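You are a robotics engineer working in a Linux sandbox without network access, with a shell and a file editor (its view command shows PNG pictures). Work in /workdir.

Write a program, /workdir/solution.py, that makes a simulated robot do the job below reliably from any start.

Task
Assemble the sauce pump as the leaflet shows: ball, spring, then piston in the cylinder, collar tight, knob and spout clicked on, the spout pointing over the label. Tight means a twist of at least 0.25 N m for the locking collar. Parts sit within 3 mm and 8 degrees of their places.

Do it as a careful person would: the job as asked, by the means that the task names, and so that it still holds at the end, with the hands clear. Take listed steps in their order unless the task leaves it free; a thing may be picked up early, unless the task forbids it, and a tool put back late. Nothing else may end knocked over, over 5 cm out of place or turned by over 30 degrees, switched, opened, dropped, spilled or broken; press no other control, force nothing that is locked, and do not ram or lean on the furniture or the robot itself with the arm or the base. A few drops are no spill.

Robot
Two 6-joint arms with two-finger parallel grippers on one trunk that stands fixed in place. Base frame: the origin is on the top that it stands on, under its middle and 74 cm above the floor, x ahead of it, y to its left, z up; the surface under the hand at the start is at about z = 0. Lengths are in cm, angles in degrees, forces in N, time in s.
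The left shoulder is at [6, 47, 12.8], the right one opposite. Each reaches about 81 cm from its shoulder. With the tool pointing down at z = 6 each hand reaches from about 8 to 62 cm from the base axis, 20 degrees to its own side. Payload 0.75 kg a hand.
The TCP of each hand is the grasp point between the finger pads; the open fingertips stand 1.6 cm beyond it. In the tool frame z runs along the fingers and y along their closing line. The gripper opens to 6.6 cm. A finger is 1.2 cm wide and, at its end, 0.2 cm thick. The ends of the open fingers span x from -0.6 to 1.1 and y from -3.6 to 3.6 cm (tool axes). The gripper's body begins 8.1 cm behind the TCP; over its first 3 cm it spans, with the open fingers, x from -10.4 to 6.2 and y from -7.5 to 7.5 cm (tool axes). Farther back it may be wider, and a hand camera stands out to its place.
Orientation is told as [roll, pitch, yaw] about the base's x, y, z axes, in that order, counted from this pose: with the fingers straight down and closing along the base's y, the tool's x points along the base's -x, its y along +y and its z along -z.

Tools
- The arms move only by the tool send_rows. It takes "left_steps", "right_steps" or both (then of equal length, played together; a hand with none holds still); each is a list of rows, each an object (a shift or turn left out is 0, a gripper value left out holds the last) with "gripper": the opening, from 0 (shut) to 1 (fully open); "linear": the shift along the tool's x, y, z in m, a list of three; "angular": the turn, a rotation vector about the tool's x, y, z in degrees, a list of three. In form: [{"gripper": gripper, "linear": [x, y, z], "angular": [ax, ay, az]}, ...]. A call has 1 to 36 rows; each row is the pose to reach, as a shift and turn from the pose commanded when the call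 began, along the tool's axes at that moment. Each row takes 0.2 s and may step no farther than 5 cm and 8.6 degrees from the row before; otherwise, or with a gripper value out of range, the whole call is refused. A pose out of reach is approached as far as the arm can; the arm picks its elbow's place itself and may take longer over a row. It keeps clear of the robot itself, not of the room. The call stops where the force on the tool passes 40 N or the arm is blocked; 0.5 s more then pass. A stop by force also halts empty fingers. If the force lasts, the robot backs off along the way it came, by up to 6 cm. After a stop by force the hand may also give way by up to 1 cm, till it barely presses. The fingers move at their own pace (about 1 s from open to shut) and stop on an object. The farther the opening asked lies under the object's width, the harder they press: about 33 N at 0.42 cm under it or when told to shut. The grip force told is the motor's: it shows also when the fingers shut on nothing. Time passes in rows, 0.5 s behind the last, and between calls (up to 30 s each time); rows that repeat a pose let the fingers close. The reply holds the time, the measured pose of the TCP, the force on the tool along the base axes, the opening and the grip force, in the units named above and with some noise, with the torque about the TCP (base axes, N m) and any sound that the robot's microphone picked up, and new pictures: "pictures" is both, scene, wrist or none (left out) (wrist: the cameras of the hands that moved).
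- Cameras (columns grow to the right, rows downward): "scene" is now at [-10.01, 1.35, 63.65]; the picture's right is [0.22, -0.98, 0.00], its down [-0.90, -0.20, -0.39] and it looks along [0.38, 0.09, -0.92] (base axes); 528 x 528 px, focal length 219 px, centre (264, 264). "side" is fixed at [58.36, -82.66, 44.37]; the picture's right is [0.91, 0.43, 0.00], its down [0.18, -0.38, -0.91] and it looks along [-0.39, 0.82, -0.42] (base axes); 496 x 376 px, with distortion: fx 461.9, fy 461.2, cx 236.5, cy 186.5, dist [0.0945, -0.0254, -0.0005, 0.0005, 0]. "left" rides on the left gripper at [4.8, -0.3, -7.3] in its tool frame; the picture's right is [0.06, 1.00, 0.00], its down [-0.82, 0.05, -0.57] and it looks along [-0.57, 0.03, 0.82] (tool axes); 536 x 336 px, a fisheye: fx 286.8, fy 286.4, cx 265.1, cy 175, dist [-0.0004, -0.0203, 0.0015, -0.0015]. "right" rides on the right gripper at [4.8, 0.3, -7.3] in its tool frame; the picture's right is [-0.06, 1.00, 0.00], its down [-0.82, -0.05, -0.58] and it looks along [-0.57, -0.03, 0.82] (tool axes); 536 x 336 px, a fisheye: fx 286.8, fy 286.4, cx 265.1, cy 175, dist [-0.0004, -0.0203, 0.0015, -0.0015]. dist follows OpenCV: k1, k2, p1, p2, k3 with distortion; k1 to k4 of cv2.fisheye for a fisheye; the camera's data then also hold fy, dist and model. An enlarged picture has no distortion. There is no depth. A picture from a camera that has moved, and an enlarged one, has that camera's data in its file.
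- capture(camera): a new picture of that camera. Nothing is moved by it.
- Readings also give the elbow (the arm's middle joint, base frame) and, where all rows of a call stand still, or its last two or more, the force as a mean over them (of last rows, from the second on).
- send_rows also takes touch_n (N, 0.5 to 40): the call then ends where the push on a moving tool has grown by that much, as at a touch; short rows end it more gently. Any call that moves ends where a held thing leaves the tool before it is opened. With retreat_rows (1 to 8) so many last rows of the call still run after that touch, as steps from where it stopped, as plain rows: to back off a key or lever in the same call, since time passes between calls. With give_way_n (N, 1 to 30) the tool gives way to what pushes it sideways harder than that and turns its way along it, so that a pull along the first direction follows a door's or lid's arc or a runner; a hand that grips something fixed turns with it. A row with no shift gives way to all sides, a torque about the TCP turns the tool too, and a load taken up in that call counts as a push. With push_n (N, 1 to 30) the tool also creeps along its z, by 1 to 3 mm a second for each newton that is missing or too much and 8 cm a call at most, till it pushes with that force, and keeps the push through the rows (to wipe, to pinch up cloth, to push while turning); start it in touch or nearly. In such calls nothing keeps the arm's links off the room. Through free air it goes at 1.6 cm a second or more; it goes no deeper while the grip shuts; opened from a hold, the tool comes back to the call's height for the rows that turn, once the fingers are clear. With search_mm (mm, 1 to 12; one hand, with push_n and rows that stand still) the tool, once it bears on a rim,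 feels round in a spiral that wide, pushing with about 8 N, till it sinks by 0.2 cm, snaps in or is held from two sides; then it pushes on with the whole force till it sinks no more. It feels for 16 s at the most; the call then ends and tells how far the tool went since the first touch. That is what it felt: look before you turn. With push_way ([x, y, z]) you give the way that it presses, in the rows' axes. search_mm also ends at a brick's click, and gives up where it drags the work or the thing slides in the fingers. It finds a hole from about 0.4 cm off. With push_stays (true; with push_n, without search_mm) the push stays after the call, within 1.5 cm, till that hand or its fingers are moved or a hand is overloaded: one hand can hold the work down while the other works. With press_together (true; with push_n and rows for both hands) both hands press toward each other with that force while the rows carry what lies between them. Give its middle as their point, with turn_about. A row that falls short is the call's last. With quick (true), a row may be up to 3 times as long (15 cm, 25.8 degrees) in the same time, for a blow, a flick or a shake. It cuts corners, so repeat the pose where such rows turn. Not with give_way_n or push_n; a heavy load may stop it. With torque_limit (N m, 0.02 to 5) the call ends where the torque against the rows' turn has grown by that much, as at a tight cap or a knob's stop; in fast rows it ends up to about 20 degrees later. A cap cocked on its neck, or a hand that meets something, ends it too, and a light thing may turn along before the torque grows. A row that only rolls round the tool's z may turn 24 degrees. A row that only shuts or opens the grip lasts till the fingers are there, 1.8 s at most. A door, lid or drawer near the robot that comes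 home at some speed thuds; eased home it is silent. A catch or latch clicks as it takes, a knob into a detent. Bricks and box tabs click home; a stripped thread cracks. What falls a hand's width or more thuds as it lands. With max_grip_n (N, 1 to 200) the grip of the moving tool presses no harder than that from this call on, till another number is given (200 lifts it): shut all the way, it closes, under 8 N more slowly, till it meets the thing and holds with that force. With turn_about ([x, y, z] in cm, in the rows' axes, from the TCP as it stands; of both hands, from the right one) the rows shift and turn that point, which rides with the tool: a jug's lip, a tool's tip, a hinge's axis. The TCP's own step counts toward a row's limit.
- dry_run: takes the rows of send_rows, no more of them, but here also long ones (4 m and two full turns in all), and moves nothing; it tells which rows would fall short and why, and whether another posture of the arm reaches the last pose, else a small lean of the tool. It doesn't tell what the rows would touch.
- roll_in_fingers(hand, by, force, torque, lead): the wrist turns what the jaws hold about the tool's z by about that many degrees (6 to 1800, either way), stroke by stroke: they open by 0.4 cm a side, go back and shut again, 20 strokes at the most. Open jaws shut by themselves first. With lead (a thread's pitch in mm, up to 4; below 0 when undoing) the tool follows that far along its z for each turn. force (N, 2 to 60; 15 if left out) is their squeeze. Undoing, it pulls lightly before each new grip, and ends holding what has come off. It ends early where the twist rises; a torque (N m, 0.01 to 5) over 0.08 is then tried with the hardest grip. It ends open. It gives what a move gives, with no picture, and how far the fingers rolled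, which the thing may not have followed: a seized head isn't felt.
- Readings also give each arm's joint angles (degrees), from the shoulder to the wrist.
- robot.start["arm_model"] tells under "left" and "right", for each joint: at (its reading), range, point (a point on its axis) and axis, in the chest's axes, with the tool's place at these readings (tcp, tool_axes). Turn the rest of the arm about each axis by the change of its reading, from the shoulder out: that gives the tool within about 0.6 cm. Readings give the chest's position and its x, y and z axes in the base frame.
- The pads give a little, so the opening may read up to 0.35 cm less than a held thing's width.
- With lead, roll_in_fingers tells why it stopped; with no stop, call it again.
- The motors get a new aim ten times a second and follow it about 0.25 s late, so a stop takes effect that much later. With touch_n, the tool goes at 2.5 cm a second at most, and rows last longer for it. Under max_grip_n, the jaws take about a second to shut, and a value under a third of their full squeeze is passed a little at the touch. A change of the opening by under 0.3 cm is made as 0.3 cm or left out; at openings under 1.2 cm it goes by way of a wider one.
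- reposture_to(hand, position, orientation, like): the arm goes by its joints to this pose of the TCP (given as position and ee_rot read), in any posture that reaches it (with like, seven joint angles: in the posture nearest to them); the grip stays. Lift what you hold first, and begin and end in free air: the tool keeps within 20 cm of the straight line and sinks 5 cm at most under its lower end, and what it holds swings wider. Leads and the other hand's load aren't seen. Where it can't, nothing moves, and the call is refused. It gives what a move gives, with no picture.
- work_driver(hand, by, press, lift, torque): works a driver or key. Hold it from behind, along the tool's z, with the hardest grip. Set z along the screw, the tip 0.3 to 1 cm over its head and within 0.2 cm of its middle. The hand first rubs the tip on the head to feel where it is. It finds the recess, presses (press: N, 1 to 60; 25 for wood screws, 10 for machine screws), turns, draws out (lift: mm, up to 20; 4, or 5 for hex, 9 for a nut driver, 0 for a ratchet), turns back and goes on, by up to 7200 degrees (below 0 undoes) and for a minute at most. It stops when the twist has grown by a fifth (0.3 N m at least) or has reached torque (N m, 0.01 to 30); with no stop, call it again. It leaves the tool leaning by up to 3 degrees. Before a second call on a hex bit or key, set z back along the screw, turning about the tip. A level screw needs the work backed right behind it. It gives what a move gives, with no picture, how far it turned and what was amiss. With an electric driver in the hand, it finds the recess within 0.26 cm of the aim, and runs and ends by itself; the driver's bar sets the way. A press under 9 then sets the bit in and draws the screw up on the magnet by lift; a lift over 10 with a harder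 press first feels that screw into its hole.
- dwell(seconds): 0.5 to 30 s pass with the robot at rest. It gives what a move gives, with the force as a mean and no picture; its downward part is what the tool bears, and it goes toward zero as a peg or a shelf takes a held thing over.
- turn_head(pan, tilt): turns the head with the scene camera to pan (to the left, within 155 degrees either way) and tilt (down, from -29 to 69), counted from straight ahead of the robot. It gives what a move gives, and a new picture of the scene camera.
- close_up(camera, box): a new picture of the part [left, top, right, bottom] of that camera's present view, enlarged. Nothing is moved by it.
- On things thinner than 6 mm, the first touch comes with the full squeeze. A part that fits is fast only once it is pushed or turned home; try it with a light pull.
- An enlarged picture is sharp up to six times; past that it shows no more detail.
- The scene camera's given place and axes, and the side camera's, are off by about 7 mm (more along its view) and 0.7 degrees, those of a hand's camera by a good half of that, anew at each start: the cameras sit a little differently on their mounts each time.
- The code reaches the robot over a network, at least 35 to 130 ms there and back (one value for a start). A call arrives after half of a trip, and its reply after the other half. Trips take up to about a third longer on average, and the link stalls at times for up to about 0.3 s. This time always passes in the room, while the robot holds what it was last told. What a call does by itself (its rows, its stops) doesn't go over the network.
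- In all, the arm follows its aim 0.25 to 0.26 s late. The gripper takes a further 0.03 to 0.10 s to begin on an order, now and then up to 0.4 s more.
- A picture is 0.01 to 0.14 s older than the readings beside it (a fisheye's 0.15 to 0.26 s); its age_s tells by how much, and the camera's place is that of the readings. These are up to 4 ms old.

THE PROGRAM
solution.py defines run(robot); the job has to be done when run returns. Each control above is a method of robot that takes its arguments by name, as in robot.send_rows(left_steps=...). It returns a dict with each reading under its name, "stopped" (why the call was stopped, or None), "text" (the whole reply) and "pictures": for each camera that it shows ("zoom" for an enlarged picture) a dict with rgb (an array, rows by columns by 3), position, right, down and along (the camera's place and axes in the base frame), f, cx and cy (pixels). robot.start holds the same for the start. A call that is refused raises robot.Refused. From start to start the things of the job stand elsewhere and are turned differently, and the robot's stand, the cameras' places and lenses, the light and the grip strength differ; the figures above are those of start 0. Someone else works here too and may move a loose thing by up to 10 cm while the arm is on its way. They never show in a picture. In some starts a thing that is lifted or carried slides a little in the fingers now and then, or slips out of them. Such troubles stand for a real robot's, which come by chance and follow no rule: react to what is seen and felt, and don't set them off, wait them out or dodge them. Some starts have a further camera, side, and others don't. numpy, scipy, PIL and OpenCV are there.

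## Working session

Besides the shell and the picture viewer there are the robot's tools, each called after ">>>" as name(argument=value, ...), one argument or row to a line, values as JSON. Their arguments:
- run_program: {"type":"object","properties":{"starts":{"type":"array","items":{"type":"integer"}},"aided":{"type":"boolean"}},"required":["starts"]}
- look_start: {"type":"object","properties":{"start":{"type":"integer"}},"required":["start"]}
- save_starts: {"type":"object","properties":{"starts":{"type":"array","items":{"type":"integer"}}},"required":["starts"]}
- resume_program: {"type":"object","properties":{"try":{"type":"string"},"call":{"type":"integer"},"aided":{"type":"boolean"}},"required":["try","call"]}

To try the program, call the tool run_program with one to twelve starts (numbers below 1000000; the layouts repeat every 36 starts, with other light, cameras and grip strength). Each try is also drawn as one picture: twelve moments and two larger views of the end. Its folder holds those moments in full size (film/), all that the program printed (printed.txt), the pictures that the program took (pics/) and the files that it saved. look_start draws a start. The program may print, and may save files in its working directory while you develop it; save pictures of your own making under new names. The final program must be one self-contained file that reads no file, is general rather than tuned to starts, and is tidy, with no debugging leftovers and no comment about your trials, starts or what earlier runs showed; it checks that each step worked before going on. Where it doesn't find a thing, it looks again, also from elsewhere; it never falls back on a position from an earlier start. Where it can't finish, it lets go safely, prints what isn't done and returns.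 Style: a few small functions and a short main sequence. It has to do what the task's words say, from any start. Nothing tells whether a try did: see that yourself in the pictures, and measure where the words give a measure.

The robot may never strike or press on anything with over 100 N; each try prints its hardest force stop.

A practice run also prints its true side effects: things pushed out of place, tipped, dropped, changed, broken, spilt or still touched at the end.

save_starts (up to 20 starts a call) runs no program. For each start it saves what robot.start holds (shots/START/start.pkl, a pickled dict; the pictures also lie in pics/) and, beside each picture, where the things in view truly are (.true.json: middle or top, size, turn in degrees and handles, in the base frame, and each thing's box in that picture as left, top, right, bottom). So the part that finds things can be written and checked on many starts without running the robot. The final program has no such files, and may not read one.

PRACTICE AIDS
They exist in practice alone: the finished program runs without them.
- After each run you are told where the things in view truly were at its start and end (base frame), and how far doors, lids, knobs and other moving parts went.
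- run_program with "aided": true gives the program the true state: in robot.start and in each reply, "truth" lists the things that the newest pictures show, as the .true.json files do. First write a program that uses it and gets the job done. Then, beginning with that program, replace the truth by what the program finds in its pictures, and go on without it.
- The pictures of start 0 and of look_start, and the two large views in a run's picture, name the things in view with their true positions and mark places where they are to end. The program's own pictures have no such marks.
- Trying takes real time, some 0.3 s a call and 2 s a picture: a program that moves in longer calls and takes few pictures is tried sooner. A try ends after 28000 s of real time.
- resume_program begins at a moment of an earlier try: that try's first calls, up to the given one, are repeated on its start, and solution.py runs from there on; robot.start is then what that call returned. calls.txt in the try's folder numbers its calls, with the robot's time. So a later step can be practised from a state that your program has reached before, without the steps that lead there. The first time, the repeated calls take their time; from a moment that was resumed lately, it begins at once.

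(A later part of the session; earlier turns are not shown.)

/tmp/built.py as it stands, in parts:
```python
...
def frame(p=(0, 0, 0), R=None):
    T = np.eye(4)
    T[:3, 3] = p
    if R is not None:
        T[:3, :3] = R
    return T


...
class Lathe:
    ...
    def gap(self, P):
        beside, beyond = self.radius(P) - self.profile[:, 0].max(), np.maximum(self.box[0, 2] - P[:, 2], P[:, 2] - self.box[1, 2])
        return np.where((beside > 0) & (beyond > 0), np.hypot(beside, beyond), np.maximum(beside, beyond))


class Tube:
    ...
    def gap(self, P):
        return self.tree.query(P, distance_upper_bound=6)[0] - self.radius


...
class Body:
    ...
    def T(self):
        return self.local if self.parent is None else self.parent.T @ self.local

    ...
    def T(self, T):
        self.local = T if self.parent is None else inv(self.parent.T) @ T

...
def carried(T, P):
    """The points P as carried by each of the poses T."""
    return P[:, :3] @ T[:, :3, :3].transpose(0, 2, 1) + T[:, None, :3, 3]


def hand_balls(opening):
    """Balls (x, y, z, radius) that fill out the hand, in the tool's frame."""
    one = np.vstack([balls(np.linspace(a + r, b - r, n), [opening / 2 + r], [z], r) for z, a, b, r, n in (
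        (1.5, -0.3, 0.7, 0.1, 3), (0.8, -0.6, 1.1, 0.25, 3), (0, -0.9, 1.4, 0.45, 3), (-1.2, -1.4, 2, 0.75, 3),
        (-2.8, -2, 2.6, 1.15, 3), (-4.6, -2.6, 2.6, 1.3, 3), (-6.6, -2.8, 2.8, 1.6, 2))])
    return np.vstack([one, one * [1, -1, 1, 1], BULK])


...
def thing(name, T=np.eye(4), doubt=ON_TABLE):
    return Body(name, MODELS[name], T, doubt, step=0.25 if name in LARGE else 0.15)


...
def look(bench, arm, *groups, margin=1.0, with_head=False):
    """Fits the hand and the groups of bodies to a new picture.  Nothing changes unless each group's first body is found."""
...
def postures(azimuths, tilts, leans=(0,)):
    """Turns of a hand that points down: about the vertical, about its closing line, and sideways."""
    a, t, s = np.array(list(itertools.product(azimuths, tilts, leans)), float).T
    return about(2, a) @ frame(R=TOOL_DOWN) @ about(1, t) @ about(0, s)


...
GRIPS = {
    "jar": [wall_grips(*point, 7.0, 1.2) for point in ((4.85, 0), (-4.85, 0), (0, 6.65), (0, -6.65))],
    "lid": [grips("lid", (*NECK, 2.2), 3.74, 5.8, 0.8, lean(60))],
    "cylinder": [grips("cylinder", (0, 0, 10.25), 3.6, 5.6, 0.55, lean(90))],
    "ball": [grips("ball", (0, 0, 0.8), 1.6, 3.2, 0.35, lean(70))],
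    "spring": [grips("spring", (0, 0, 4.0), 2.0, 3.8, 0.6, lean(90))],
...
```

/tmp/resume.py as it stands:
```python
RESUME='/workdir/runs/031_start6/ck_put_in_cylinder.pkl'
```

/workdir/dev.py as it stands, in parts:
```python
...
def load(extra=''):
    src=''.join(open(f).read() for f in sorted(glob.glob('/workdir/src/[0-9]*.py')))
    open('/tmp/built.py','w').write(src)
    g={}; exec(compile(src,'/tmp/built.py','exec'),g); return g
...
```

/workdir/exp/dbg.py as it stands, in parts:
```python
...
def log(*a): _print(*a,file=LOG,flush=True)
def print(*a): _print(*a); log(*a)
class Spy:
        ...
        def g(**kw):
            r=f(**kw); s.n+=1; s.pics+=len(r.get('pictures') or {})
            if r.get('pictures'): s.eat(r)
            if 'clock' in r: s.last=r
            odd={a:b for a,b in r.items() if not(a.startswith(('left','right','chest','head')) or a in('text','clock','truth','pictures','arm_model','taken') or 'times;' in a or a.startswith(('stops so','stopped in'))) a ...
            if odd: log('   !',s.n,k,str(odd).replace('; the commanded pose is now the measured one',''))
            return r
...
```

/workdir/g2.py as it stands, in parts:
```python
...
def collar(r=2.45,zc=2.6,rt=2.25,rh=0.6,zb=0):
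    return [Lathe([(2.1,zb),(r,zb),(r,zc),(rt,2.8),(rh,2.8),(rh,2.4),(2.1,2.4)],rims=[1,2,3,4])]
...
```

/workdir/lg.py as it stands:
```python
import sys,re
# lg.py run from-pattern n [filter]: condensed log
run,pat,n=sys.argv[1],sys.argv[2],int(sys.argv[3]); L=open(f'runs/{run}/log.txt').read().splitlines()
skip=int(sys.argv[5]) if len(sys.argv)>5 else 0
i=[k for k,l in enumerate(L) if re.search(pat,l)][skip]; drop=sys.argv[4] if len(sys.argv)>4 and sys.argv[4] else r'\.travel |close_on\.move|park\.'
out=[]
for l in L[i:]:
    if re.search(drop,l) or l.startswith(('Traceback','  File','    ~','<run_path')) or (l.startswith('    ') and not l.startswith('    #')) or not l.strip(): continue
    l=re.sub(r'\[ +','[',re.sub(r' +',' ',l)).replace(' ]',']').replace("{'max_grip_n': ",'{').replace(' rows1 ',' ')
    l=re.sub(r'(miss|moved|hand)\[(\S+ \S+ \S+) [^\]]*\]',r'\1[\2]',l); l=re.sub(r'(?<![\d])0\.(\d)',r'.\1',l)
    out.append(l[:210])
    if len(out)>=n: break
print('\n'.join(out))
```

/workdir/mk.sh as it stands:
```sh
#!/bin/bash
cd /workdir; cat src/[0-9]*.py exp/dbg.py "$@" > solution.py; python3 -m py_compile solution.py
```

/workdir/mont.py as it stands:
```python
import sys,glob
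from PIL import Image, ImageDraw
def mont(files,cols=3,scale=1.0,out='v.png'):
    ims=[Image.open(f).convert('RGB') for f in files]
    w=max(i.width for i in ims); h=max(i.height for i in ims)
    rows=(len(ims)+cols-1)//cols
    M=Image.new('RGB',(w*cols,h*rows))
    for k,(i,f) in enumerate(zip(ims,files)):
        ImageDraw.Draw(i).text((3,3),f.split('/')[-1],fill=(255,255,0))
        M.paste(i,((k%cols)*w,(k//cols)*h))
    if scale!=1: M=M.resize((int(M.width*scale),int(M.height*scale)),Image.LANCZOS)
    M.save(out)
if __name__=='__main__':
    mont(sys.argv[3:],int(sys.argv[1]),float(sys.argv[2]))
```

```bash
cd /workdir && cat > spst.py <<'E'
import sys,glob,re,pickle,numpy as np
for run in sys.argv[1:]:
  for d in sorted(glob.glob(f'runs/{run}_start*'),key=lambda s:int(s.split('start')[1])):
    L=open(d+'/log.txt').read().splitlines()
    i=[k for k,l in enumerate(L) if l.startswith('== put_in_knob')]
    if not i: continue
    out=[]
    for l in L[i[0]+1:]:
        if l.startswith('  pick'): out.append('|'+' '.join(l.split()[2:4]))
        m=re.match(r' look(\d+) #\d+ insert (\w) (\w+)',l)
        if m:
            p=pickle.load(open(f'{d}/look{int(m[1]):03d}.pkl','rb')); loc=p['pre']['things']['spout'][0]
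            side='T' if -loc[0,1]>0 else 'A'
            s=re.search(r'spout:([\d.]+)/(\d+)\[([^\]]*)\]t(\d+)/(\d+)',l); st=re.search(r'lid:[\d.]+/\d+\[([^\]]*)\]',l)
            if s and st:
                e=np.array(s[3].split(),float)-np.array(st[1].split(),float)
                out.append(f'{side}{s[1]}[{np.hypot(*e[:2]):.1f}]'+('' if m[3]=='ok' else 'F'))
            else: out.append(side+'?')
        if 'search_mm' in l and '#' in l: out.append('S')
        if "snap" in l: out.append('snap')
        if l.startswith('Trouble'): out.append('!')
        if l.startswith('FINAL'): out.append(''.join(re.findall(r'spout.*',l)))
    print(d[5:],*out[:22])
E
python3 spst.py 041 044 045
```

```text
041_start0 |right table |left hand spout[-7.9 -1.8 16.2]y-175t53
041_start1 |right hand spout[-1.5  1.4 14.4]y-66t48
041_start2 |right hand spout[-15.4   6.   13.4]y13t44
041_start3 |right table |left hand spout[ 3.8 -0.8 13.7]y138t50
041_start4 |right table |left hand spout[27.  33.3 14.7]y42t50
041_start5 |right seat A0.40[0.2] A0.73[0.1] snap spout[-0.3 -0.  -0. ]y-1t0
041_start6 |right hand spout[ 7.1  0.  14.7]y-42t52
041_start7 |right hand spout[ 9.8 16.3 14.6]y-116t44
041_start8 |right seat T0.68[0.2] T0.58[0.1] snap spout[-0.2 -0.2 -0. ]y0t0
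041_start9 |right hand spout[-4.5  2.5 15.6]y123t53
041_start11 |right table |left hand spout[-14.6   8.2  15. ]y150t50
044_start12 |right hand T0.46[0.1] T0.38[0.2] S snap spout[-0.4 -0.   0. ]y-2t0
044_start13 |right hand T0.64[0.1] T0.65[0.0] snap spout[-0.4  0.1 -0. ]y-1t0
044_start14 |right table |left hand T0.58[0.1] T0.55[0.1] snap spout[-0.1  0.3  0. ]y-2t0
044_start15 |right hand ! |right hand T0.73[0.1] T0.70[0.1] snap 
044_start16 |right table |left hand T0.63[0.1] T0.57[0.1] snap spout[-0.3  0.   0. ]y-1t0
044_start17 |right table |left hand T0.75[0.1] T0.63[0.1] snap spout[-0.3  0.1  0. ]y-2t0
044_start18 |right hand T0.67[0.2] T0.57[0.1] snap 
044_start19 |right hand A0.37[0.4] A0.42[0.4] S snap ! snap 
044_start20 |right hand T0.65[0.1] T0.58[0.2] snap spout[-0.3  0.2 -0. ]y-1t0
044_start21 |right hand A0.62[0.3] A0.65[0.3] snap spout[-0.1 -0.2  0. ]y0t0
044_start22 |right hand A0.76[0.1] A0.74[0.1] snap 
044_start29 |right table |left hand A0.69[0.1] A0.70[0.1] snap spout[-0.4  0.1 -0. ]y-2t0
045_start23 |right hand A0.67[0.1] A0.65[0.1] snap 
045_start24 |right hand T0.50[0.1] T0.57[0.1] snap 
045_start25 |right hand T0.71[0.3] T0.67[0.1] snap spout[-0.3 -0.2  0. ]y-2t0
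045_start26 |right hand ! |right hand T0.27[0.3]F ! T0.35[0.3] T0.43[0.5] ! |left table |right hand T0.32[0.4]F ! T0.23[0.6]F ! T0.32[0.9]F ! spout[ -8.2  26.5 -12.6]y-180t97
045_start27 |right hand T0.37[1.6] T0.38[1.6] ! ! ! ! ! ! spout[-0.8  1.8 -2.7]y-22t46
045_start28 |right hand A0.55[0.1] A0.57[0.1] snap 
045_start30 |right hand T0.67[0.0] T0.67[0.0] snap spout[-0.3 -0.2  0. ]y-1t0
045_start31 |right table |left hand A0.64[0.1] A0.59[0.1] snap spout[-0.3 -0.   0. ]y-1t0
045_start32 |right hand A0.77[0.1] A0.81[0.1] spout[-0.2 -0.   0. ]y0t4
045_start33 |right table |left hand A0.41[0.4] A0.46[0.4] snap ! spout[-0.7  0.   0. ]y-9t0
045_start34 |right hand T0.41[0.8] T0.52[0.4] S ! ! ! ! ! ! spout[-0.7  1.7 -2.8]y-2t47
045_start35 |right hand A0.66[0.1] A0.66[0.1] snap spout[-0.2 -0.1 -0. ]y-1t0
```

```bash
cd /workdir && python3 lg.py 045_start33 "pick spout left" 70 '\.travel |close_on\.move|park\.|lift\.|let_go|grip|insert\.' | cut -c1-190; echo; python3 lg.py 045_start32 "insert . ok.*spout" 24 '\.travel |close_on\.move|park\.|lift\.|grip|insert\.'| cut -c1-190
```

```text
 pick spout left hand cost 12.2 w1.88 lean 3 [-68. 44. 71. -3. 66. 115.]
 look55 #613 close_on l ok hand[-.08 .06 .3] spout:.61/172[.15 .53 -.04]t97/97
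 look56 #616 close_on l ok hand[-.14 .19 -.19] spout:.64/166[.16 .6 -.03]t97/97
 look57 #625 hand_over l ok hand[-.08 .05 -.01] spout:.73/151[.38 .3 -.05]t56/55
 look58 #631 close_on r ok hand[-.15 -.13 -.03] spout:.71/169[.43 .57 .02]t54/54
 look59 #634 close_on r ok hand[-.07 0. .04] spout:.79/174[.57 .48 .01]t54/54
 look60 #650 insert r ok hand[.04 .14 -.2] lid:.74/277[.51 .48 .07]t0/0 jar:.76/29[.52 .63 .04]t0/0 stand:.50/247[.6 .49 -.03]t0/0 spout:.41/332[.71 .78 .11]t4/1
 look61 #657 insert r ok hand[0. .02 .03] spout:.46/245[.59 .86 .03]t4/4 lid:.74/229[.47 .5 .07]t1/0 jar:.74/22[.49 .61 .03]t1/0 stand:.50/235[.58 .51 -.03]t0/0
 #659 r sink.lower miss[-.01 .02 -0.] p[39.95 -13.4 17.51] F[16.6, 13.4, 4.0] w.99
 #660 r sink.lower miss[-.05 -0. .08] p[39.91 -13.42 17.24] F[1.8, 1.0, 4.6] w.99
 #661 r sink.lower miss[-.06 .02 .03] p[39.9 -13.4 16.92] F[1.0, 1.9, 5.5] w.99
 #662 r sink.lower miss[-.04 .01 -.02] p[39.92 -13.4 16.55] F[2.7, 3.8, 5.5] w.99
 #663 r sink.lower miss[0. .01 .12] p[39.92 -13.39 16.38] F[6.1, 5.5, 12.1] w.99
 #664 r press {'push_n': 4} moved[.02 .03 -.02] z16.36 F[9.8, 7.6, 15.4] Mz.04 w.99
 #665 r press {'push_n': 10} moved[.07 -0. -.06] z16.30 F[9.0, 6.7, 16.4] Mz.06 w.99
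 ! 666 send_rows {'heard': 'snap'}
 #666 r press {'push_n': 16} moved[-.04 -.07 -.51] z15.79 F[5.3, 4.4, 16.2] Mz.03 w.97
 #667 r press {'push_n': 1} moved[-.02 -.01 -.01] z15.79 F[.0, -1.4, 8.8] Mz.02 w.97
 look62 #672 inspect r ok hand[.09 .01 .23] spout:.65/183[.46 .54 -.11]t1/0 lid:.75/69[.51 .52 .06]t1/0 jar:.47/6[.49 .62 .03]t0/0 stand:.73/9[.58 .52 -.03]t0/0
 look63 #675 inspect r ok hand[.05 -.07 -.23] spout:.66/163[.46 .41 -.1]t0/0 lid:.86/90[.5 .41 .07]t1/0 stand:.93/7[.57 .45 -.02]t0/0
 inspect spout False [.02 -0. .02] -8.4 spout[41.7, -15.4, 13.5]y56.0t0
Trouble: the spout does not sit right.
 survey # 694 leaflet:.56 rack:.82 stand:.44[.6 .5 -0.]
 look64 #697 inspect r ok hand[.09 -.05 .03] spout:.72/193[.46 .54 -.19]t1/0 lid:.75/80[.5 .46 .08]t1/0 jar:.71/5[.48 .56 .04]t1/0 stand:.71/63[.55 .48 -.02]t0/0
 look65 #700 inspect r ok hand[.11 .02 .04] spout:.70/145[.42 .46 -.23]t0/0 lid:.73/71[.51 .41 .08]t1/0 jar:.86/7[.49 .51 .04]t0/0 stand:.62/70[.56 .42 -.02]t0/0
 inspect spout False [.04 .03 -.15] -8.0 spout[41.7, -15.4, 13.5]y56.0t0
 look66 #704 close_on r ok hand[.03 -.04 -.11] spout:.64/158[.45 .36 -.15]t1/0 lid:.83/88[.48 .35 .08]t1/0 jar:.86/9[.44 .48 .04]t1/0 stand:.93/12[.5 .38 -.02]t1/0
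 look67 #706 close_on r ok hand[.03 -0. .14] spout:.65/176[.4 .38 -.16]t0/0 lid:.83/61[.45 .4 .06]t1/0 jar:.88/6[.42 .52 .03]t1/0
 #712 r set_straight.move rows3 miss[.01 .04 -.02] p[40.1 -13.53 16.18] F[-13.3, -11.1, -5.9] w.99
 #713 r press {'push_n': 4} moved[.03 .04 -.02] z16.16 F[-7.8, -8.7, 1.0] Mz-.12 w.99
 #714 r press {'push_n': 10} moved[.03 .03 -.02] z16.13 F[-1.6, -2.9, 11.6] Mz.01 w.99
 #715 r press {'push_n': 16} moved[.06 .02 -.05] z16.09 F[4.0, 2.1, 22.3] Mz.03 w.99
 #716 r press {'push_n': 20} moved[.02 .03 -.96] z15.12 F[2.1, 1.4, 19.9] Mz.05 w.97
 #717 r press {'push_n': 24} moved[.04 .05 -.38] z14.74 F[-.5, -3.8, 26.7] Mz.03 w.97
 #718 r press {'push_n': 28} moved[.02 .04 -.01] z14.73 F[3.1, -.5, 32.9] Mz.05 w.97
 #719 r press {'push_n': 1} moved[.02 -0. .03] z14.76 F[.4, -1.0, 12.3] Mz.05 w.97
 look68 #724 inspect r ok hand[.03 -.03 .29] spout:.43/193[.87 .98 -.23]t0/0 lid:.73/75[.54 .41 .05]t1/0 jar:.74/6[.49 .51 .02]t1/0 stand:.78/17[.56 .42 -.04]t0/0
 inspect spout True [.03 -.04 0.] 2.9 spout[41.7, -15.4, 13.5]y57.0t0
== put_in_spout True call 724 pics 114 clock 1069.2 cpu 78 spout[41.7, -15.4, 13.5]y57.0t0
== rest True call 727 pics 114 clock 1079.3 cpu 78
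The pump is assembled.
FINAL spout[-.7 0. 0.]y-9t0

 look56 #570 insert l ok hand[-.06 .19 -.09] lid:.79/257[-.31 .26 .08]t0/0 jar:.91/39[-.11 .13 .04]t0/0 stand:.62/217[-.17 .24 -.03]t0/0 spout:.77/186[-.39 .28 -.07]t3/4
 look57 #577 insert l ok hand[-.08 .15 -.06] spout:.81/65[-.37 .3 -.08]t1/1 lid:.79/168[-.31 .25 .08]t0/0 jar:.82/18[-.11 .11 .04]t0/0 stand:.60/218[-.17 .24 -.03]t0/0
 #580 l sink.lower miss[-.06 .1 -.01] p[22.83 -9.6 17.76] F[7.5, -25.3, 5.2] w.98
 #581 l sink.lower miss[-.05 .03 -.13] p[22.84 -9.66 17.28] F[-1.5, 4.9, 1.3] w.98
 #582 l press {'push_n': 4} moved[.07 -.14 -.72] z16.56 F[2.8, -8.0, 9.5] Mz.0 w.98
 #583 l press {'push_n': 10} moved[.01 -.03 -.01] z16.56 F[3.9, -10.2, 14.3] Mz.02 w.98
 #584 l press {'push_n': 16} moved[.05 -.02 .02] z16.58 F[4.3, -11.8, 21.4] Mz-.11 w.98
 #585 l press {'push_n': 20} moved[.05 -.07 .04] z16.62 F[5.7, -16.5, 28.5] Mz-.13 w.98
 #586 l press {'push_n': 24} moved[.11 -.13 .05] z16.67 F[7.8, -18.8, 33.5] Mz-.15 w.98
 ! 587 send_rows {'stopped': 'stopped in row 4 (left hand): the force on the tool passed its limit at 40 N (the readings are from after the stop)'}
 #587 l press {'push_n': 28} moved[.06 -.04 .06] z16.74 F[-1.0, 4.9, 1.6] Mz.0 w.98
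 #588 l press {'push_n': 1} moved[.02 -.17 .04] z16.78 F[.7, -2.2, 4.4] Mz-.03 w.98
 #590 l let_go.move rows4 miss[-.04 .39 .06] p[22.38 -7.57 21.25] F[2.9, -10.4, -.7] w2.78
 look58 #592 inspect l ok hand[-.06 .14 .01] spout:.71/134[-.26 .37 -.17]t2/4 lid:.69/45[-.29 .28 .08]t0/0 jar:.86/7[-.08 .12 .05]t0/0 stand:.89/20[-.15 .25 -.03]t0/0
 inspect spout True [.13 -.06 0.] -.2 spout[24.2, -13.3, 13.5]y17.0t4
== put_in_spout True call 592 pics 88 clock 908.7 cpu 58 spout[24.2, -13.3, 13.5]y17.0t4
== rest True call 596 pics 88 clock 922.3 cpu 58
The pump is assembled.
FINAL cylinder[-.2 .2 0.]y0t0 spring[-.2 .2 0.]y-0t2 collar[-.2 .2 0.]y0t0 spout[-.2 -0. 0.]y0t4
```

```bash
cd /workdir && grep -n "insert . \(ok\|FAIL\).*spout" runs/045_start26/log.txt runs/044_start19/log.txt | cut -c1-75; python3 mont.py 4 0.7 runs/045_start33/look059.jpg runs/045_start33/look060.jpg runs/045_start33/look061.jpg runs/045_start33/look068.jpg runs/045_start33/head060.jpg runs/045_start33/head061.jpg runs/045_start33/look063.jpg runs/045_start32/look058.jpg
```

```text
runs/045_start26/log.txt:627: look60 #622 insert l FAIL hand[-0.01  0.05 -0
runs/045_start26/log.txt:655: look61 #646 insert l ok hand[-0.02 -0.06  0.0
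runs/045_start26/log.txt:661: look62 #653 insert l ok hand[ 0.04 -0.   -0.0
runs/045_start26/log.txt:817: look75 #820 insert l FAIL hand[-0.04 -0.01 -0
runs/045_start26/log.txt:845: look76 #844 insert l FAIL hand[ 0.    0.01 -0
runs/045_start26/log.txt:873: look77 #868 insert l FAIL hand[-0.04  0.03 -0
runs/044_start19/log.txt:746: look68 #723 insert l ok hand[-0.03 -0.1  -0.1
runs/044_start19/log.txt:752: look69 #730 insert l ok hand[-0.04 -0.12 -0.2
```

View /workdir/v.png

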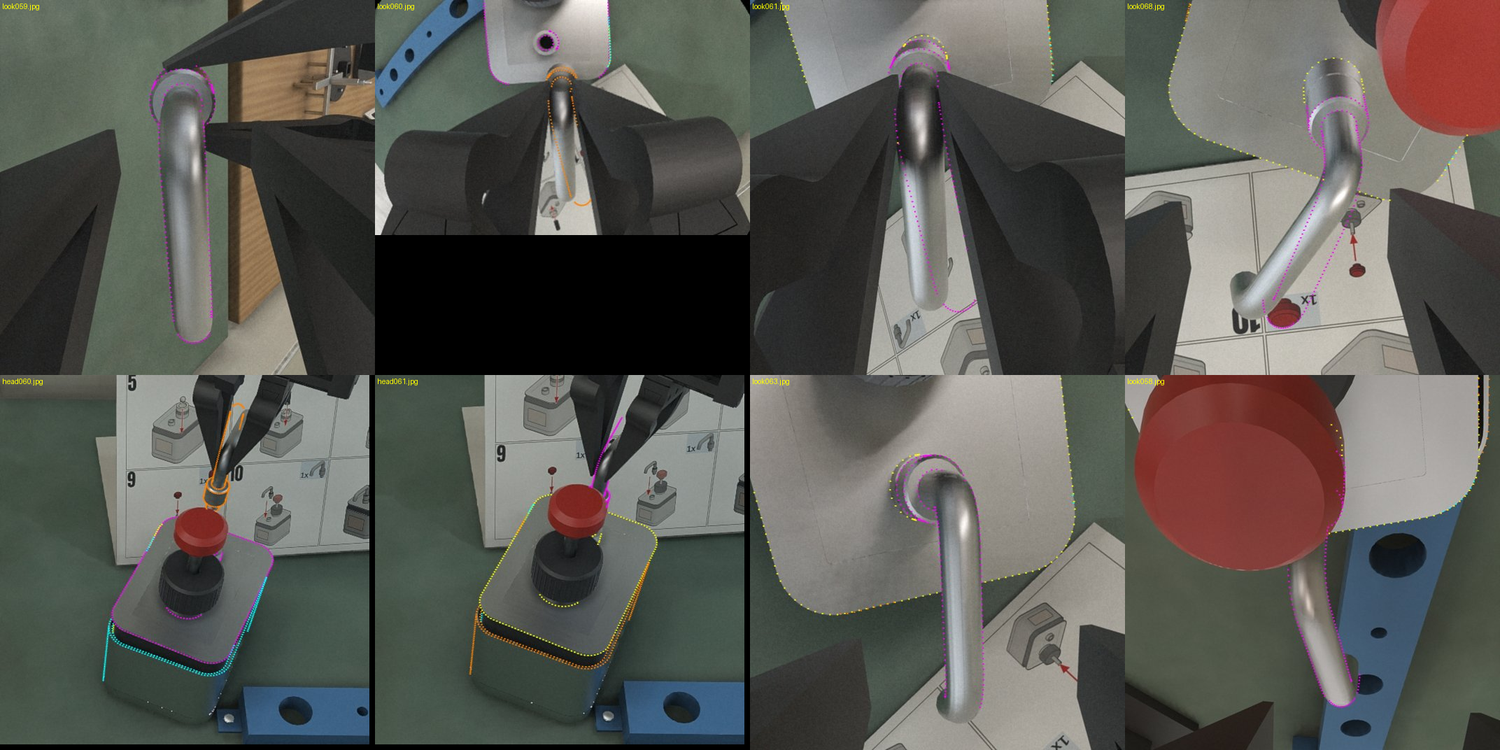

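```bash
cd /workdir && python3 mont.py 3 0.9 runs/045_start27/look056.jpg runs/045_start27/look057.jpg runs/045_start34/look053.jpg runs/045_start26/look060.jpg runs/045_start26/look075.jpg runs/045_start26/head075.jpg; python3 lg.py 045_start26 "== put_in_knob" 200 '^    #|inspect|survey' | cut -c1-170 | head -48
```

```text
== put_in_knob True call 515 pics 80 clock 750.0 cpu 55 knob[28.8, 12.2, 18.1]y178.0t1
 pick spout right hand cost 19.8 w1.06 lean 7 [71. 3. 133. 2. 50. -65.]
 look53 #537 close_on r ok hand[-.01 .04 .04] spout:.51/226[-.9 -1.16 -.12]t96/97
 look54 #540 close_on r ok hand[.02 .06 -0.] spout:.61/223[-.91 -1.11 .05]t96/97
 ! 547 send_rows {'stopped': 'stopped in row 9 (right hand): the held thing left the tool'}
Trouble: the right arm was stopped: stopped in row 9 (right hand): the held thing left the tool; the commanded pose is now the measured one.
 pick spout right hand cost 12.7 w1.88 lean 2 [56. 1. 134. 1. 46. 44.]
 look55 #585 close_on r ok hand[0. .11 .1] spout:.47/234[-.43 -1.18 -.05]t97/97
 look56 #587 close_on r ok hand[.01 .04 .06] spout:.54/233[-.43 -1.11 -.13]t99/97
 look57 #597 hand_over r ok hand[-.07 .05 .04] spout:.61/232[-.95 -1.27 -.3]t39/38
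 look58 #603 close_on l ok hand[-.05 -.03 -.18] spout:.76/135[-1.02 -1.23 -.01]t38/38
 look59 #606 close_on l ok hand[-.08 -.01 -.03] spout:.74/122[-.82 -1.21 -.19]t39/38
 look60 #622 insert l FAIL hand[-.01 .05 -.03] lid:.77/194[-.56 -1.26 .05]t0/0 jar:.76/23[-.54 -1.26 .01]t0/0 stand:.65/348[-.59 -1.3 -.05]t0/0 spout:.27/253[-.68 -1.04 -
Trouble: the spout or the lid is not to be seen.
 look61 #646 insert l ok hand[-.02 -.06 .07] lid:.80/188[-.63 -1.3 .05]t0/0 jar:.76/23[-.58 -1.24 .02]t0/0 stand:.67/361[-.64 -1.33 -.05]t0/0 spout:.35/236[-.85 -1.05 -.5
 look62 #653 insert l ok hand[.04 -0. -.04] spout:.43/227[-1.07 -.95 -.43]t12/4 lid:.85/167[-.74 -1.26 .06]t0/0 stand:.67/240[-.74 -1.31 -.04]t0/0
Trouble: the spout does not sit right.
 pick spout left table cost 48.8 w1.06 lean 37 [-67. 25. 114. -37. 66. 127.]
 look67 #730 close_on l ok hand[.04 -.13 -.05] spout:.68/231[-.93 -1.1 -.07]t96/97
 look68 #732 close_on l ok hand[.04 -.15 -.06] spout:.70/228[-.94 -1.11 -.06]t97/97
 look69 #745 set_down l ok hand[.1 -.06 -.08] spout:.71/201[-.96 -1.62 .2]t98/98
 pick spout right hand cost 11.9 w1.88 lean 13 [57. 49. 63. -13. 62. 63.]
 look70 #780 close_on r ok hand[-.03 .06 .02] spout:.54/171[-.57 -1.26 .01]t97/97
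 look71 #782 close_on r ok hand[0. .01 .07] spout:.58/165[-.64 -1.21 -0.]t98/97
 look72 #794 hand_over r ok hand[.04 .07 .04] spout:.36/139[-.54 -1.77 2.13]t45/81
 look73 #800 close_on l ok hand[.33 -.18 .45] spout:.43/128[-.96 -1.18 -.3]t54/81
 look74 #803 close_on l ok hand[-.03 -.13 -.09] spout:.43/117[-.59 -1.06 .32]t56/81
 look75 #820 insert l FAIL hand[-.04 -.01 -0.] lid:.76/193[-.74 -1.36 .06]t0/0 jar:.74/20[-.69 -1.32 .03]t0/0 stand:.67/349[-.74 -1.31 -.04]t0/0 spout:.32/246[-1.02 -1.04
Trouble: the spout or the lid is not to be seen.
 look76 #844 insert l FAIL hand[0. .01 -.05] lid:.77/178[-.74 -1.36 .06]t0/0 jar:.73/20[-.69 -1.32 .03]t0/0 stand:.63/355[-.74 -1.31 -.04]t0/0 spout:.23/253[-1.24 -1.08 .
Trouble: the spout or the lid is not to be seen.
 look77 #868 insert l FAIL hand[-.04 .03 -.04] lid:.79/164[-.74 -1.36 .06]t0/0 jar:.77/20[-.69 -1.32 .03]t0/0 stand:.65/345[-.74 -1.31 -.04]t0/0 spout:.32/216[-1.61 -1.01
Trouble: the spout or the lid is not to be seen.
== put_in_spout False call 868 pics 176 clock 1334.6 cpu 114 spout[19.5, 10.6, 16.1]y-93.0t17
 look78 #891 set_down l ok hand[.02 -.05 -.03] spout:.36/100[-1.4 -.47 .57]t6/17
== recover True call 904 pics 185 clock 1379.1 cpu 115
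== rest True call 907 pics 185 clock 1388.6 cpu 115
Not done: fitting the spout.
FINAL spout[-8.2 26.5 -12.6]y-180t97
```

View /workdir/v.png

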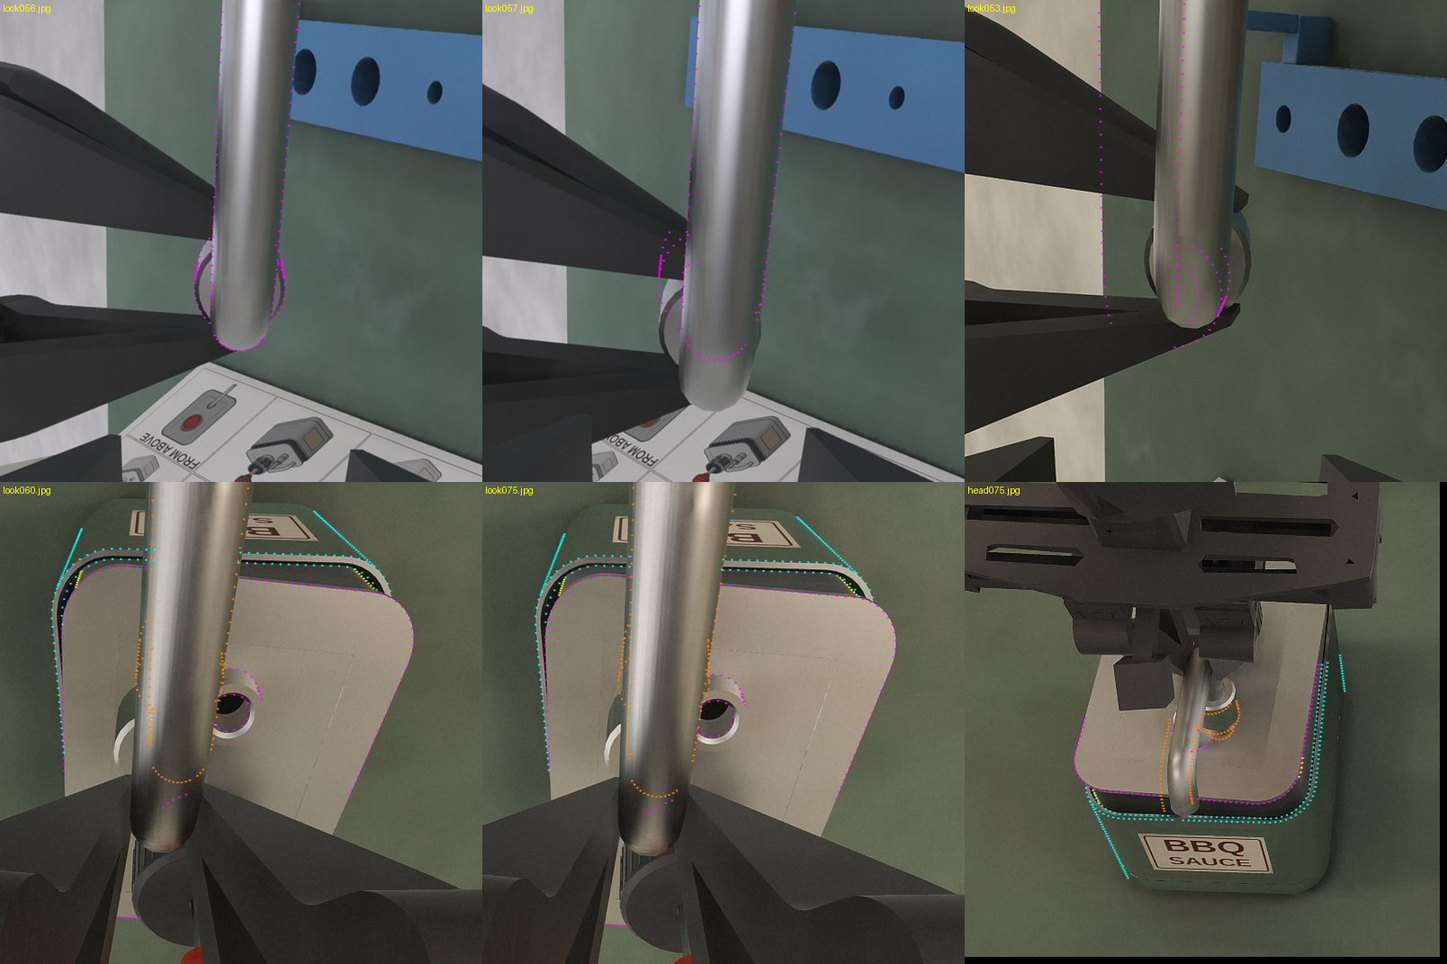

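```bash
cd /workdir && cat > e_.py <<'E'
import sys,glob,re,pickle,numpy as np
from scipy.spatial.transform import Rotation as Ro
np.set_printoptions(precision=2,suppress=True)
K=[];S=[]
for run in ('041','044','045'):
  for d in sorted(glob.glob(f'runs/{run}_start*'),key=lambda s:int(s.split('start')[1])):
    L=open(d+'/log.txt').read().splitlines(); ph=None; got={}
    for i,l in enumerate(L):
        if l.startswith('== tighten'): ph='knob'
        if l.startswith('== put_in_knob'): ph='spout'
        if ph and 'snap' in l and ph not in got:
            m=re.search(r"push_n': (\d+)",L[i+1]); got[ph]=m[1] if m else 'mv'
    K.append(got.get('knob','-')); S.append(got.get('spout','-'))
    lk=[re.match(r' look(\d+) #\d+ insert \w ok.*spout:([\d.]+)',l) for l in L]; lk=[m for m in lk if m]
    if len(lk)>=2 and float(lk[0][2])>0.55:
        loc=pickle.load(open(f'{d}/look{int(lk[1][1]):03d}.pkl','rb'))['pre']['things']['spout'][0]
        l0=pickle.load(open(f'{d}/look{int(lk[0][1]):03d}.pkl','rb'))['pre']['things']['spout'][0]
        f=lambda T:(np.degrees(T[[0,2],0]),(T@[0,0,5.3,1])[:3],round(np.degrees(T[0,2])))
        print(d[5:],'T' if loc[0,1]<0 else 'A',*f(l0),'->',*f(loc))
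print('knob',*K); print('spout',*S)
E
python3 e_.py; cat rs.sh; grep -n "== put_in_knob" runs/045_start{26,27,32,33,34}/log.txt runs/044_start{12,19}/log.txt | cut -c1-70
```

```text
041_start8 T [-0.19 -0.07] [ 0.23 -0.    0.84] -10 -> [ 0.42 -0.4 ] [ 0.23 -0.01  1.  ] -12
044_start13 T [ 0.02 -0.17] [ 0.02 -0.    0.78] -19 -> [0.19 0.35] [ 0.04 -0.02  0.64] -20
044_start14 T [-0.14 -0.2 ] [ 0.3  -0.    0.84] -20 -> [-0.09 -0.25] [0.26 0.04 0.85] -21
044_start15 T [0.02 0.03] [0.19 0.   0.66] -20 -> [-0.64  0.37] [0.31 0.   0.47] -19
044_start16 T [0.26 0.16] [0.24 0.   0.67] -10 -> [ 0.53 -0.66] [-0.01 -0.01  0.51] -10
044_start17 T [-0.19 -0.23] [ 0.25 -0.    0.69] -20 -> [-0.27 -1.  ] [ 0.15 -0.01  0.55] -19
044_start18 T [0.18 0.34] [0.26 0.01 0.87] -20 -> [0.11 0.27] [ 0.19 -0.01  0.92] -21
044_start20 T [0.01 0.16] [0.14 0.   0.77] -19 -> [0.16 0.26] [ 0.1  -0.01  0.78] -20
044_start21 A [0.06 0.11] [ 0.05 -0.    0.71] 10 -> [-9.39  0.09] [-0.03  0.08  0.86] 14
044_start22 A [0.11 0.15] [ 0.16 -0.    0.84] -10 -> [-1.1  -0.07] [ 0.09 -0.01  0.66] -9
044_start29 A [ 0.29 -0.17] [0.24 0.   0.73] -10 -> [ 0.22 -0.64] [ 0.28 -0.01  0.8 ] -10
045_start23 A [0.04 0.21] [-0.09 -0.    0.78] 10 -> [-0.22  0.41] [-0.1  -0.01  0.82] 11
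045_start25 T [0.26 0.29] [0.09 0.01 0.74] 0 -> [3.45 1.59] [0.07 0.05 0.75] 5
045_start30 T [0.51 0.14] [0.25 0.   0.93] -10 -> [1.6  2.25] [-0.43  0.01  1.18] -5
045_start31 A [-0.46  0.23] [ 0.23 -0.    0.82] 10 -> [-0.95  1.  ] [ 0.21 -0.02  0.66] 6
045_start32 A [ 0.02 -0.26] [0.28 0.   0.89] -20 -> [-0.52  0.69] [ 0.02 -0.02  1.07] -21
045_start35 A [-0.35 -0.13] [0.39 0.   0.85] -10 -> [-1.91 -4.75] [0.08 0.04 1.52] -10
knob 16 16 20 20 16 16 16 16 20 16 - 16 16 16 20 20 16 16 10 16 20 16 16 16 16 16 16 16 16 16 16 16 16 20 16 16
spout - - - - - 16 - - 16 - - - 16 20 10 20 16 16 16 16 16 10 16 16 10 16 16 - - 16 10 16 - 16 - 16
#!/bin/bash
# build for a resume: rs.sh RUN TAG
cd /workdir; echo "RESUME='/workdir/runs/$1/ck_$2.pkl'" > /tmp/resume.py; shift; shift; ./mk.sh /tmp/resume.py "$@"
runs/045_start26/log.txt:521:== put_in_knob True call 515 pics 80 cloc
runs/045_start27/log.txt:541:== put_in_knob True call 534 pics 80 cloc
runs/045_start32/log.txt:526:== put_in_knob True call 520 pics 78 cloc
runs/045_start33/log.txt:579:== put_in_knob True call 567 pics 87 cloc
runs/045_start34/log.txt:488:== put_in_knob True call 482 pics 77 cloc
runs/044_start12/log.txt:529:== put_in_knob True call 522 pics 78 cloc
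runs/044_start19/log.txt:697:== put_in_knob True call 674 pics 117 clo
```

```bash
cd /workdir && python3 lg.py 045_start32 "insert . ok.*spout" 17 'zzz' | cut -c1-150; tail -n +565 runs/045_start32/calls.txt | head -3 | cut -c1-200; ls runs/045_start32 | grep -v "look\|head" | tr '\n' ' '; ls runs/045_start32/film | tr '\n' ' '
```

```text
 look56 #570 insert l ok hand[-.06 .19 -.09] lid:.79/257[-.31 .26 .08]t0/0 jar:.91/39[-.11 .13 .04]t0/0 stand:.62/217[-.17 .24 -.03]t0/0 spout:.77/186
 #571 l insert.move rows2 miss[.08 -.19 .2] p[22.98 -9.91 20.34] F[8.1, -26.8, 8.3] w.98
 #572 l insert.move miss[-.02 -.02 -.09] p[22.89 -9.75 19.55] F[7.1, -26.4, 6.4] w.98
 #573 l insert.lower miss[-.07 -.07 .08] p[22.84 -9.79 19.28] F[9.0, -25.8, 6.8] w.98
 #574 l insert.lower miss[.05 -.02 -.07] p[22.95 -9.74 18.86] F[6.9, -26.6, 7.6] w.98
 #575 l insert.lower miss[.11 .03 -.07] p[23.01 -9.7 18.57] F[7.3, -26.3, 6.6] w.98
 look57 #577 insert l ok hand[-.08 .15 -.06] spout:.81/65[-.37 .3 -.08]t1/1 lid:.79/168[-.31 .25 .08]t0/0 jar:.82/18[-.11 .11 .04]t0/0 stand:.60/218[-
 #578 l insert.move miss[.05 -.15 .08] p[22.93 -9.85 18.31] F[7.6, -24.5, 7.4] w.98
 #579 l insert.move miss[-.03 -.05 -.11] p[22.85 -9.75 18.11] F[7.2, -25.6, 5.7] w.98
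 #580 l sink.lower miss[-.06 .1 -.01] p[22.83 -9.6 17.76] F[7.5, -25.3, 5.2] w.98
 #581 l sink.lower miss[-.05 .03 -.13] p[22.84 -9.66 17.28] F[-1.5, 4.9, 1.3] w.98
 #582 l press {'push_n': 4} moved[.07 -.14 -.72] z16.56 F[2.8, -8.0, 9.5] Mz.0 w.98
 #583 l press {'push_n': 10} moved[.01 -.03 -.01] z16.56 F[3.9, -10.2, 14.3] Mz.02 w.98
 #584 l press {'push_n': 16} moved[.05 -.02 .02] z16.58 F[4.3, -11.8, 21.4] Mz-.11 w.98
 #585 l press {'push_n': 20} moved[.05 -.07 .04] z16.62 F[5.7, -16.5, 28.5] Mz-.13 w.98
 #586 l press {'push_n': 24} moved[.11 -.13 .05] z16.67 F[7.8, -18.8, 33.5] Mz-.15 w.98
 ! 587 send_rows {'stopped': 'stopped in row 4 (left hand): the force on the tool passed its limit at 40 N (the readings are from after the stop)'}
565 869.6 s send_rows
566 873.0 s send_rows
567 876.5 s send_rows
calls.txt ck_bring_near.pkl ck_get_ready.pkl ck_put_in_ball.pkl ck_put_in_collar.pkl ck_put_in_cylinder.pkl ck_put_in_jar.pkl ck_put_in_knob.pkl ck_put_in_lid.pkl ck_put_in_piston.pkl ck_put_in_spout.pkl ck_put_in_spring.pkl ck_rest.pkl ck_tighten.pkl film film.png joints.pkl log.txt pics printed.txt solution.py 00_0s.png 01_45s.png 02_79s.png 03_119s.png 04_168s.png 05_234s.png 06_327s.png 07_452s.png 08_624s.png 09_731s.png 10_857s.png 11_923s.png 
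```

```bash
cd /workdir && cat feas.py | head -50; cat > e_.py <<'E'
exec(''.join(open(f).read() for f in sorted(__import__('glob').glob('src/[0-9]*.py'))))
np.set_printoptions(precision=2,suppress=True,linewidth=200)
lid=thing('lid'); 
knob=thing('knob'); knob.T=frame((0,1.8,16.8)); collar=thing('collar'); collar.T=frame((0,1.8,11.4))
S=frame((0,-3.6,10.07))
for az in (90,270):
  for t in (-30,-20,-10,0,10,20,30):
    G=frame((0,0,5.3))@postures([az],[t])@frame((-0.2,0,-0.9))
    r=[]
    for w in (1.06,2.8):
        f=hand_balls(w); P=carried(S@G,f).reshape(-1,3); g=np.minimum(knob.gap(P),collar.gap(P))-f[:,3]; r+=[g.min().round(2),f[g.argmin()]]
    print(az,t,'T' if G[0,1,0]<0 else 'A',*r)
print(len(GRIPS['spout'][0][0]))
E
python3 e_.py
```

```text
from fake import *
def one(s):
    b=true_bench(s); t0=time.process_time(); sh,bl=plan_shift(b); p0=b['stand'].p.copy(); o=''
    if len(bl):
        lane=Body('lane',[Block(np.vstack([b['stand'].corners(),b['stand'].corners()+sh]))],np.eye(4))
        for p in bl:
            c,arm,g,route,seq=best_grip(b,p,to_table(b,p,avoid=[lane])); o+=f'[{p.name} {c:.0f}]'
            if arm: p.T=seq
    b['stand'].T=frame(sh)@b['stand'].T
    o=f'{s:2d} st{p0[:2].round()} shift{sh[:2].round()} {o} | '
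    for n in SEATS:
        p=b[n]; x=''
        for k in range(3):
            c,arm,g,route,seq=plan(b,p)
            if arm is None: x+='STUCK'; break
            x+=f'{arm.name[0]}{c:.0f}w{g[1]:.0f}t{angle((p.T@g[0])[:3,2],-UP):.0f}{route[0]}>'
            if route=='hand':
                arm.load=p; old=p.local; p.local=inv(g[0])
                try: T=plan_meeting(b,arm,seq); x+=f'({arm.strain(T):.0f},{b.partner(arm).strain(T@p.local@seq):.0f})'
                except Trouble: x+='NOMEET'
                arm.load=None; p.local=old
            if route!='table': break
            p.T=seq
        if k or c>10: o+=f'{n[:3]} {x} '
        p.parent=b[SEATS[n][0]]; p.T=seats(b,n)[0]
    return o+f'{time.process_time()-t0:.0f}s'
if __name__=='__main__':
    from multiprocessing import Pool
    print({n:[len(g[0]) for g in GRIPS[n]+SPARE_GRIPS.get(n,[])] for n in GRIPS})
    for o in Pool(2).imap(one,[int(a) for a in sys.argv[1:]] or range(36)): print(o,flush=True)
90 -30 T 2.35 [-0.2   0.63  1.5   0.1 ] 2.53 [-0.2  1.5  1.5  0.1]
90 -20 T 2.37 [-0.2   0.63  1.5   0.1 ] 2.55 [-0.2  1.5  1.5  0.1]
90 -10 T 2.13 [-0.85  1.68 -2.8   1.15] 2.47 [-0.85  2.55 -2.8   1.15]
90 0 T 1.38 [-1.3   1.83 -4.6   1.3 ] 1.77 [-1.3  2.7 -4.6  1.3]
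90 10 T 0.51 [-1.3   1.83 -4.6   1.3 ] 0.96 [-1.3  2.7 -4.6  1.3]
90 20 T -0.35 [-1.3   1.83 -4.6   1.3 ] 0.22 [-1.3  2.7 -4.6  1.3]
90 30 T -1.03 [-1.3   1.83 -4.6   1.3 ] -0.28 [-1.3  2.7 -4.6  1.3]
270 -30 A -0.8 [ 1.3  -1.83 -4.6   1.3 ] -0.35 [ 4.8  0.  -7.6  1.6]
270 -20 A -0.03 [ 1.3  -1.83 -4.6   1.3 ] 0.5 [ 1.3 -2.7 -4.6  1.3]
270 -10 A 0.76 [ 1.45 -1.68 -2.8   1.15] 1.2 [ 1.45 -2.55 -2.8   1.15]
270 0 A 1.33 [ 1.45 -1.68 -2.8   1.15] 1.72 [ 1.45 -2.55 -2.8   1.15]
270 10 A 1.95 [ 1.45 -1.68 -2.8   1.15] 2.3 [ 1.45 -2.55 -2.8   1.15]
270 20 A 2.37 [0.6  0.63 1.5  0.1 ] 2.55 [0.6 1.5 1.5 0.1]
270 30 A 2.35 [0.6  0.63 1.5  0.1 ] 2.53 [0.6 1.5 1.5 0.1]
10
```

```bash
cd /workdir && cat re2.py; cat fake.py | head -40; cat src/35_find.py | head -40
```

```text
from relook import *
import glob,sys,collections
HALF=dict(stand=4.25,jar=4.3,lid=1.55,cylinder=5.4,ball=0.8,spring=2.4,piston=3.9,collar=1.4,knob=1.35)
def centre(b): return apply(b.T,(0,-2.9,3.25) if b.name=='spout' else (0,0,HALF.get(b.name,0)))
def replay(hp,var):
    view,groups,bodies,others,d=loadlook(hp.replace('head','look')); h=pickle.load(open(hp,'rb')); pic=dict(h['pic']); pic['rgb']=cv2.imdecode(pic['rgb'],1)
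    part=next(b for b in bodies if b.parent is view.mount); hosts=[b for b in bodies if b is not part]
    hv=View(pic,Body('head',[],h['head'],spread([0.2,0.2,0.6],0.1,h['head'][:3,:3])),np.eye(4))
    a=Arm.__new__(Arm); a.hand=view.mount; a.q=h['q']; a.width=d['pre']['hands'][d['arm']][1]; a.shoulder=np.array([6,47 if d['arm']=='left' else -47,12.8]); a.links=LINKS
    others=others+[a.bulk()]; views=[view,hv]; al=bodies+others
    if part.name=='ball' and var!='A': part.spread=part.spread*0.15
    if var=='A':
        for v,g in itertools.product(views,groups): slide(v,g,al)
    if var=='B':
        views=[view]
        for g in groups: slide(view,g,al)
    if var in 'CE':
        slide(hv,hosts,al)
        for g in groups: slide(view,g,al)
    if var=='D':
        for v,g in itertools.product(views[::-1],groups): slide(v,g,al)
    if var=='F':
        for v,g in itertools.product(views,groups):
            if v is view or g[-1].name in LARGE: slide(v,g,al)
    if var=='E': fit([view],bodies,others)
    fit(views,bodies,others)
    tr=d['truth']; e=(centre(part)-tr[part.name]['centre'])-(centre(hosts[0])-tr[hosts[0].name]['centre'])
    return part.name,len(groups),e,part.match,hosts[0].match,angle(part.T[:3,2],UP)-tr[part.name]['tilt']
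d0=pickle.load(open('runs/041_start5/ck_get_ready.pkl','rb')); LINKS=d0['arms'][0]['links']
def job(x): return x,replay(*x)
if __name__=='__main__':
    from multiprocessing import Pool
    S=collections.defaultdict(list)
    for (f,v),(n,g,e,m,mh,t) in Pool(2).imap(job,[(f,v) for f in sorted(glob.glob(f'runs/{sys.argv[1]}_start*/head*.pkl')) for v in sys.argv[2]],8): S[n,3-g,v].append((*e,m,mh,t))
    for k in sorted(S):
        X=np.array(S[k]); r=np.hypot(X[:,0],X[:,1]); print(*k,len(X),f'xy {np.sqrt((r**2).mean()):.2f} max {r.max():.2f} z {X[:,2].mean():.2f}+-{X[:,2].std():.2f} t {np.abs(X[:,5]).max():.0f} m {X[:,3].min():.2f} host {X[:,4].min():.2f}')
# offline stand-in for the robot: serves a saved mosaic, for testing survey() and the planners
from dev import *
import dev, tr, time
HALF=dict(stand=4.25,jar=4.3,lid=1.55,cylinder=5.4,ball=0.8,spring=2.4,piston=3.9,collar=1.4,knob=1.35,leaflet=13.2)
class Fake:
    Refused=RuntimeError
    def __init__(s,start,d=None): s.start=pickle.load(open(f'/workdir/shots/{start%36}/start.pkl','rb')); s.d=d; s.k=0
    def dec(s,p): return dict(p,rgb=cv2.imdecode(p['rgb'],1))
    def turn_head(s,**k): return dict(pictures=dict(scene=s.dec(s.d['scene'])))
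    def close_up(s,**k): s.k+=1; return dict(pictures=dict(zoom=s.dec(s.d['tiles'][(s.k-1)%8])))
def parked(start,d=None):
    b=Bench(Fake(start,d))
    for a in b.arms: a.place(a.chain(np.array([25.0*a.side,-10,95,0,95,0]))[2])
    return b
def truths(s): return {NAMES[k]:t for k,t in tr.truth(s%36).items() if k in NAMES}
def true_bench(s):
    b=parked(s); odd=pickle.load(open('/workdir/odd.pkl','rb')) if os.path.exists('/workdir/odd.pkl') else {}
    for n,t in truths(s).items():
        c=np.array(t['centre'],float)
        if n=='spout': R=turn(z=t['yaw']+180)@turn(y=-t['tilt']); T=frame(c-R@[0,-2.9,3.25],R); T=odd.get(s%36,raised(T,-apply(T,thing(n).hull())[:,2].min()))
        else: T=frame(c*[1,1,0]+(2*UP if n=='ball' else 0),turn(z=t['yaw']))
        b.things[n]=thing(n,T)
        if n=='ball': b.things['rack']=thing('rack',frame(c*[1,1,0]+[0,0.5,0],turn(z=-90)))
    return b

# ---------------------------------------------------------------- finding things anywhere on the table

TABLE = np.array([[-5.0, -62.0], [68.0, 62.0]])
ON_TABLE = spread([0.25, 0.25, 0.04], [0.2, 0.2, 1.5])
LARGE = ("leaflet", "rack", "jar", "lid", "stand")
ROUND = ("knob", "collar", "cylinder", "spring", "piston", "ball")
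SMALL = (*ROUND, "spout")
SURE, LIKELY = 0.33, 0.15

# thing: its colour, and the tilts at which it may rest
LOOKS = {
    "leaflet": ("white", (0,)), "rack": ("blue", (0,)), "jar": ("dark", (0,)), "lid": ("pale", (0,)), "stand": ("pale", (0,)),
    "knob": ("red", (0, 180, 53)), "collar": ("dark", (0, 180, 90)), "cylinder": ("pale", (0, 88)), "piston": ("pale", (0, 95)),
    "spring": ("pale", (0, 90)), "ball": ("pale", (0,)), "spout": ("pale", (-97, 97)),
}


def thing(name, T=np.eye(4), doubt=ON_TABLE):
    return Body(name, MODELS[name], T, doubt, step=0.25 if name in LARGE else 0.15)


def resting(hull, R):
    """The pose in which a thing, turned by R, rests on the table with its middle over the origin."""
    P = hull @ R.T
    return frame(-(P.min(0) + P.max(0) * [1, 1, 0]) / [2, 2, 1], R)


def table_grid(step):
    return np.array([(x, y, 0) for x in np.arange(*TABLE[:, 0], step) for y in np.arange(*TABLE[:, 1], step)])


def sample(image, uv):
    cells = np.rint(uv).astype(int)
    return image[np.clip(cells[..., 1], 0, image.shape[0] - 1), np.clip(cells[..., 0], 0, image.shape[1] - 1)]


class Finder:
    """Seeks things in one view, by their colour against the green mat and by their edges."""
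```

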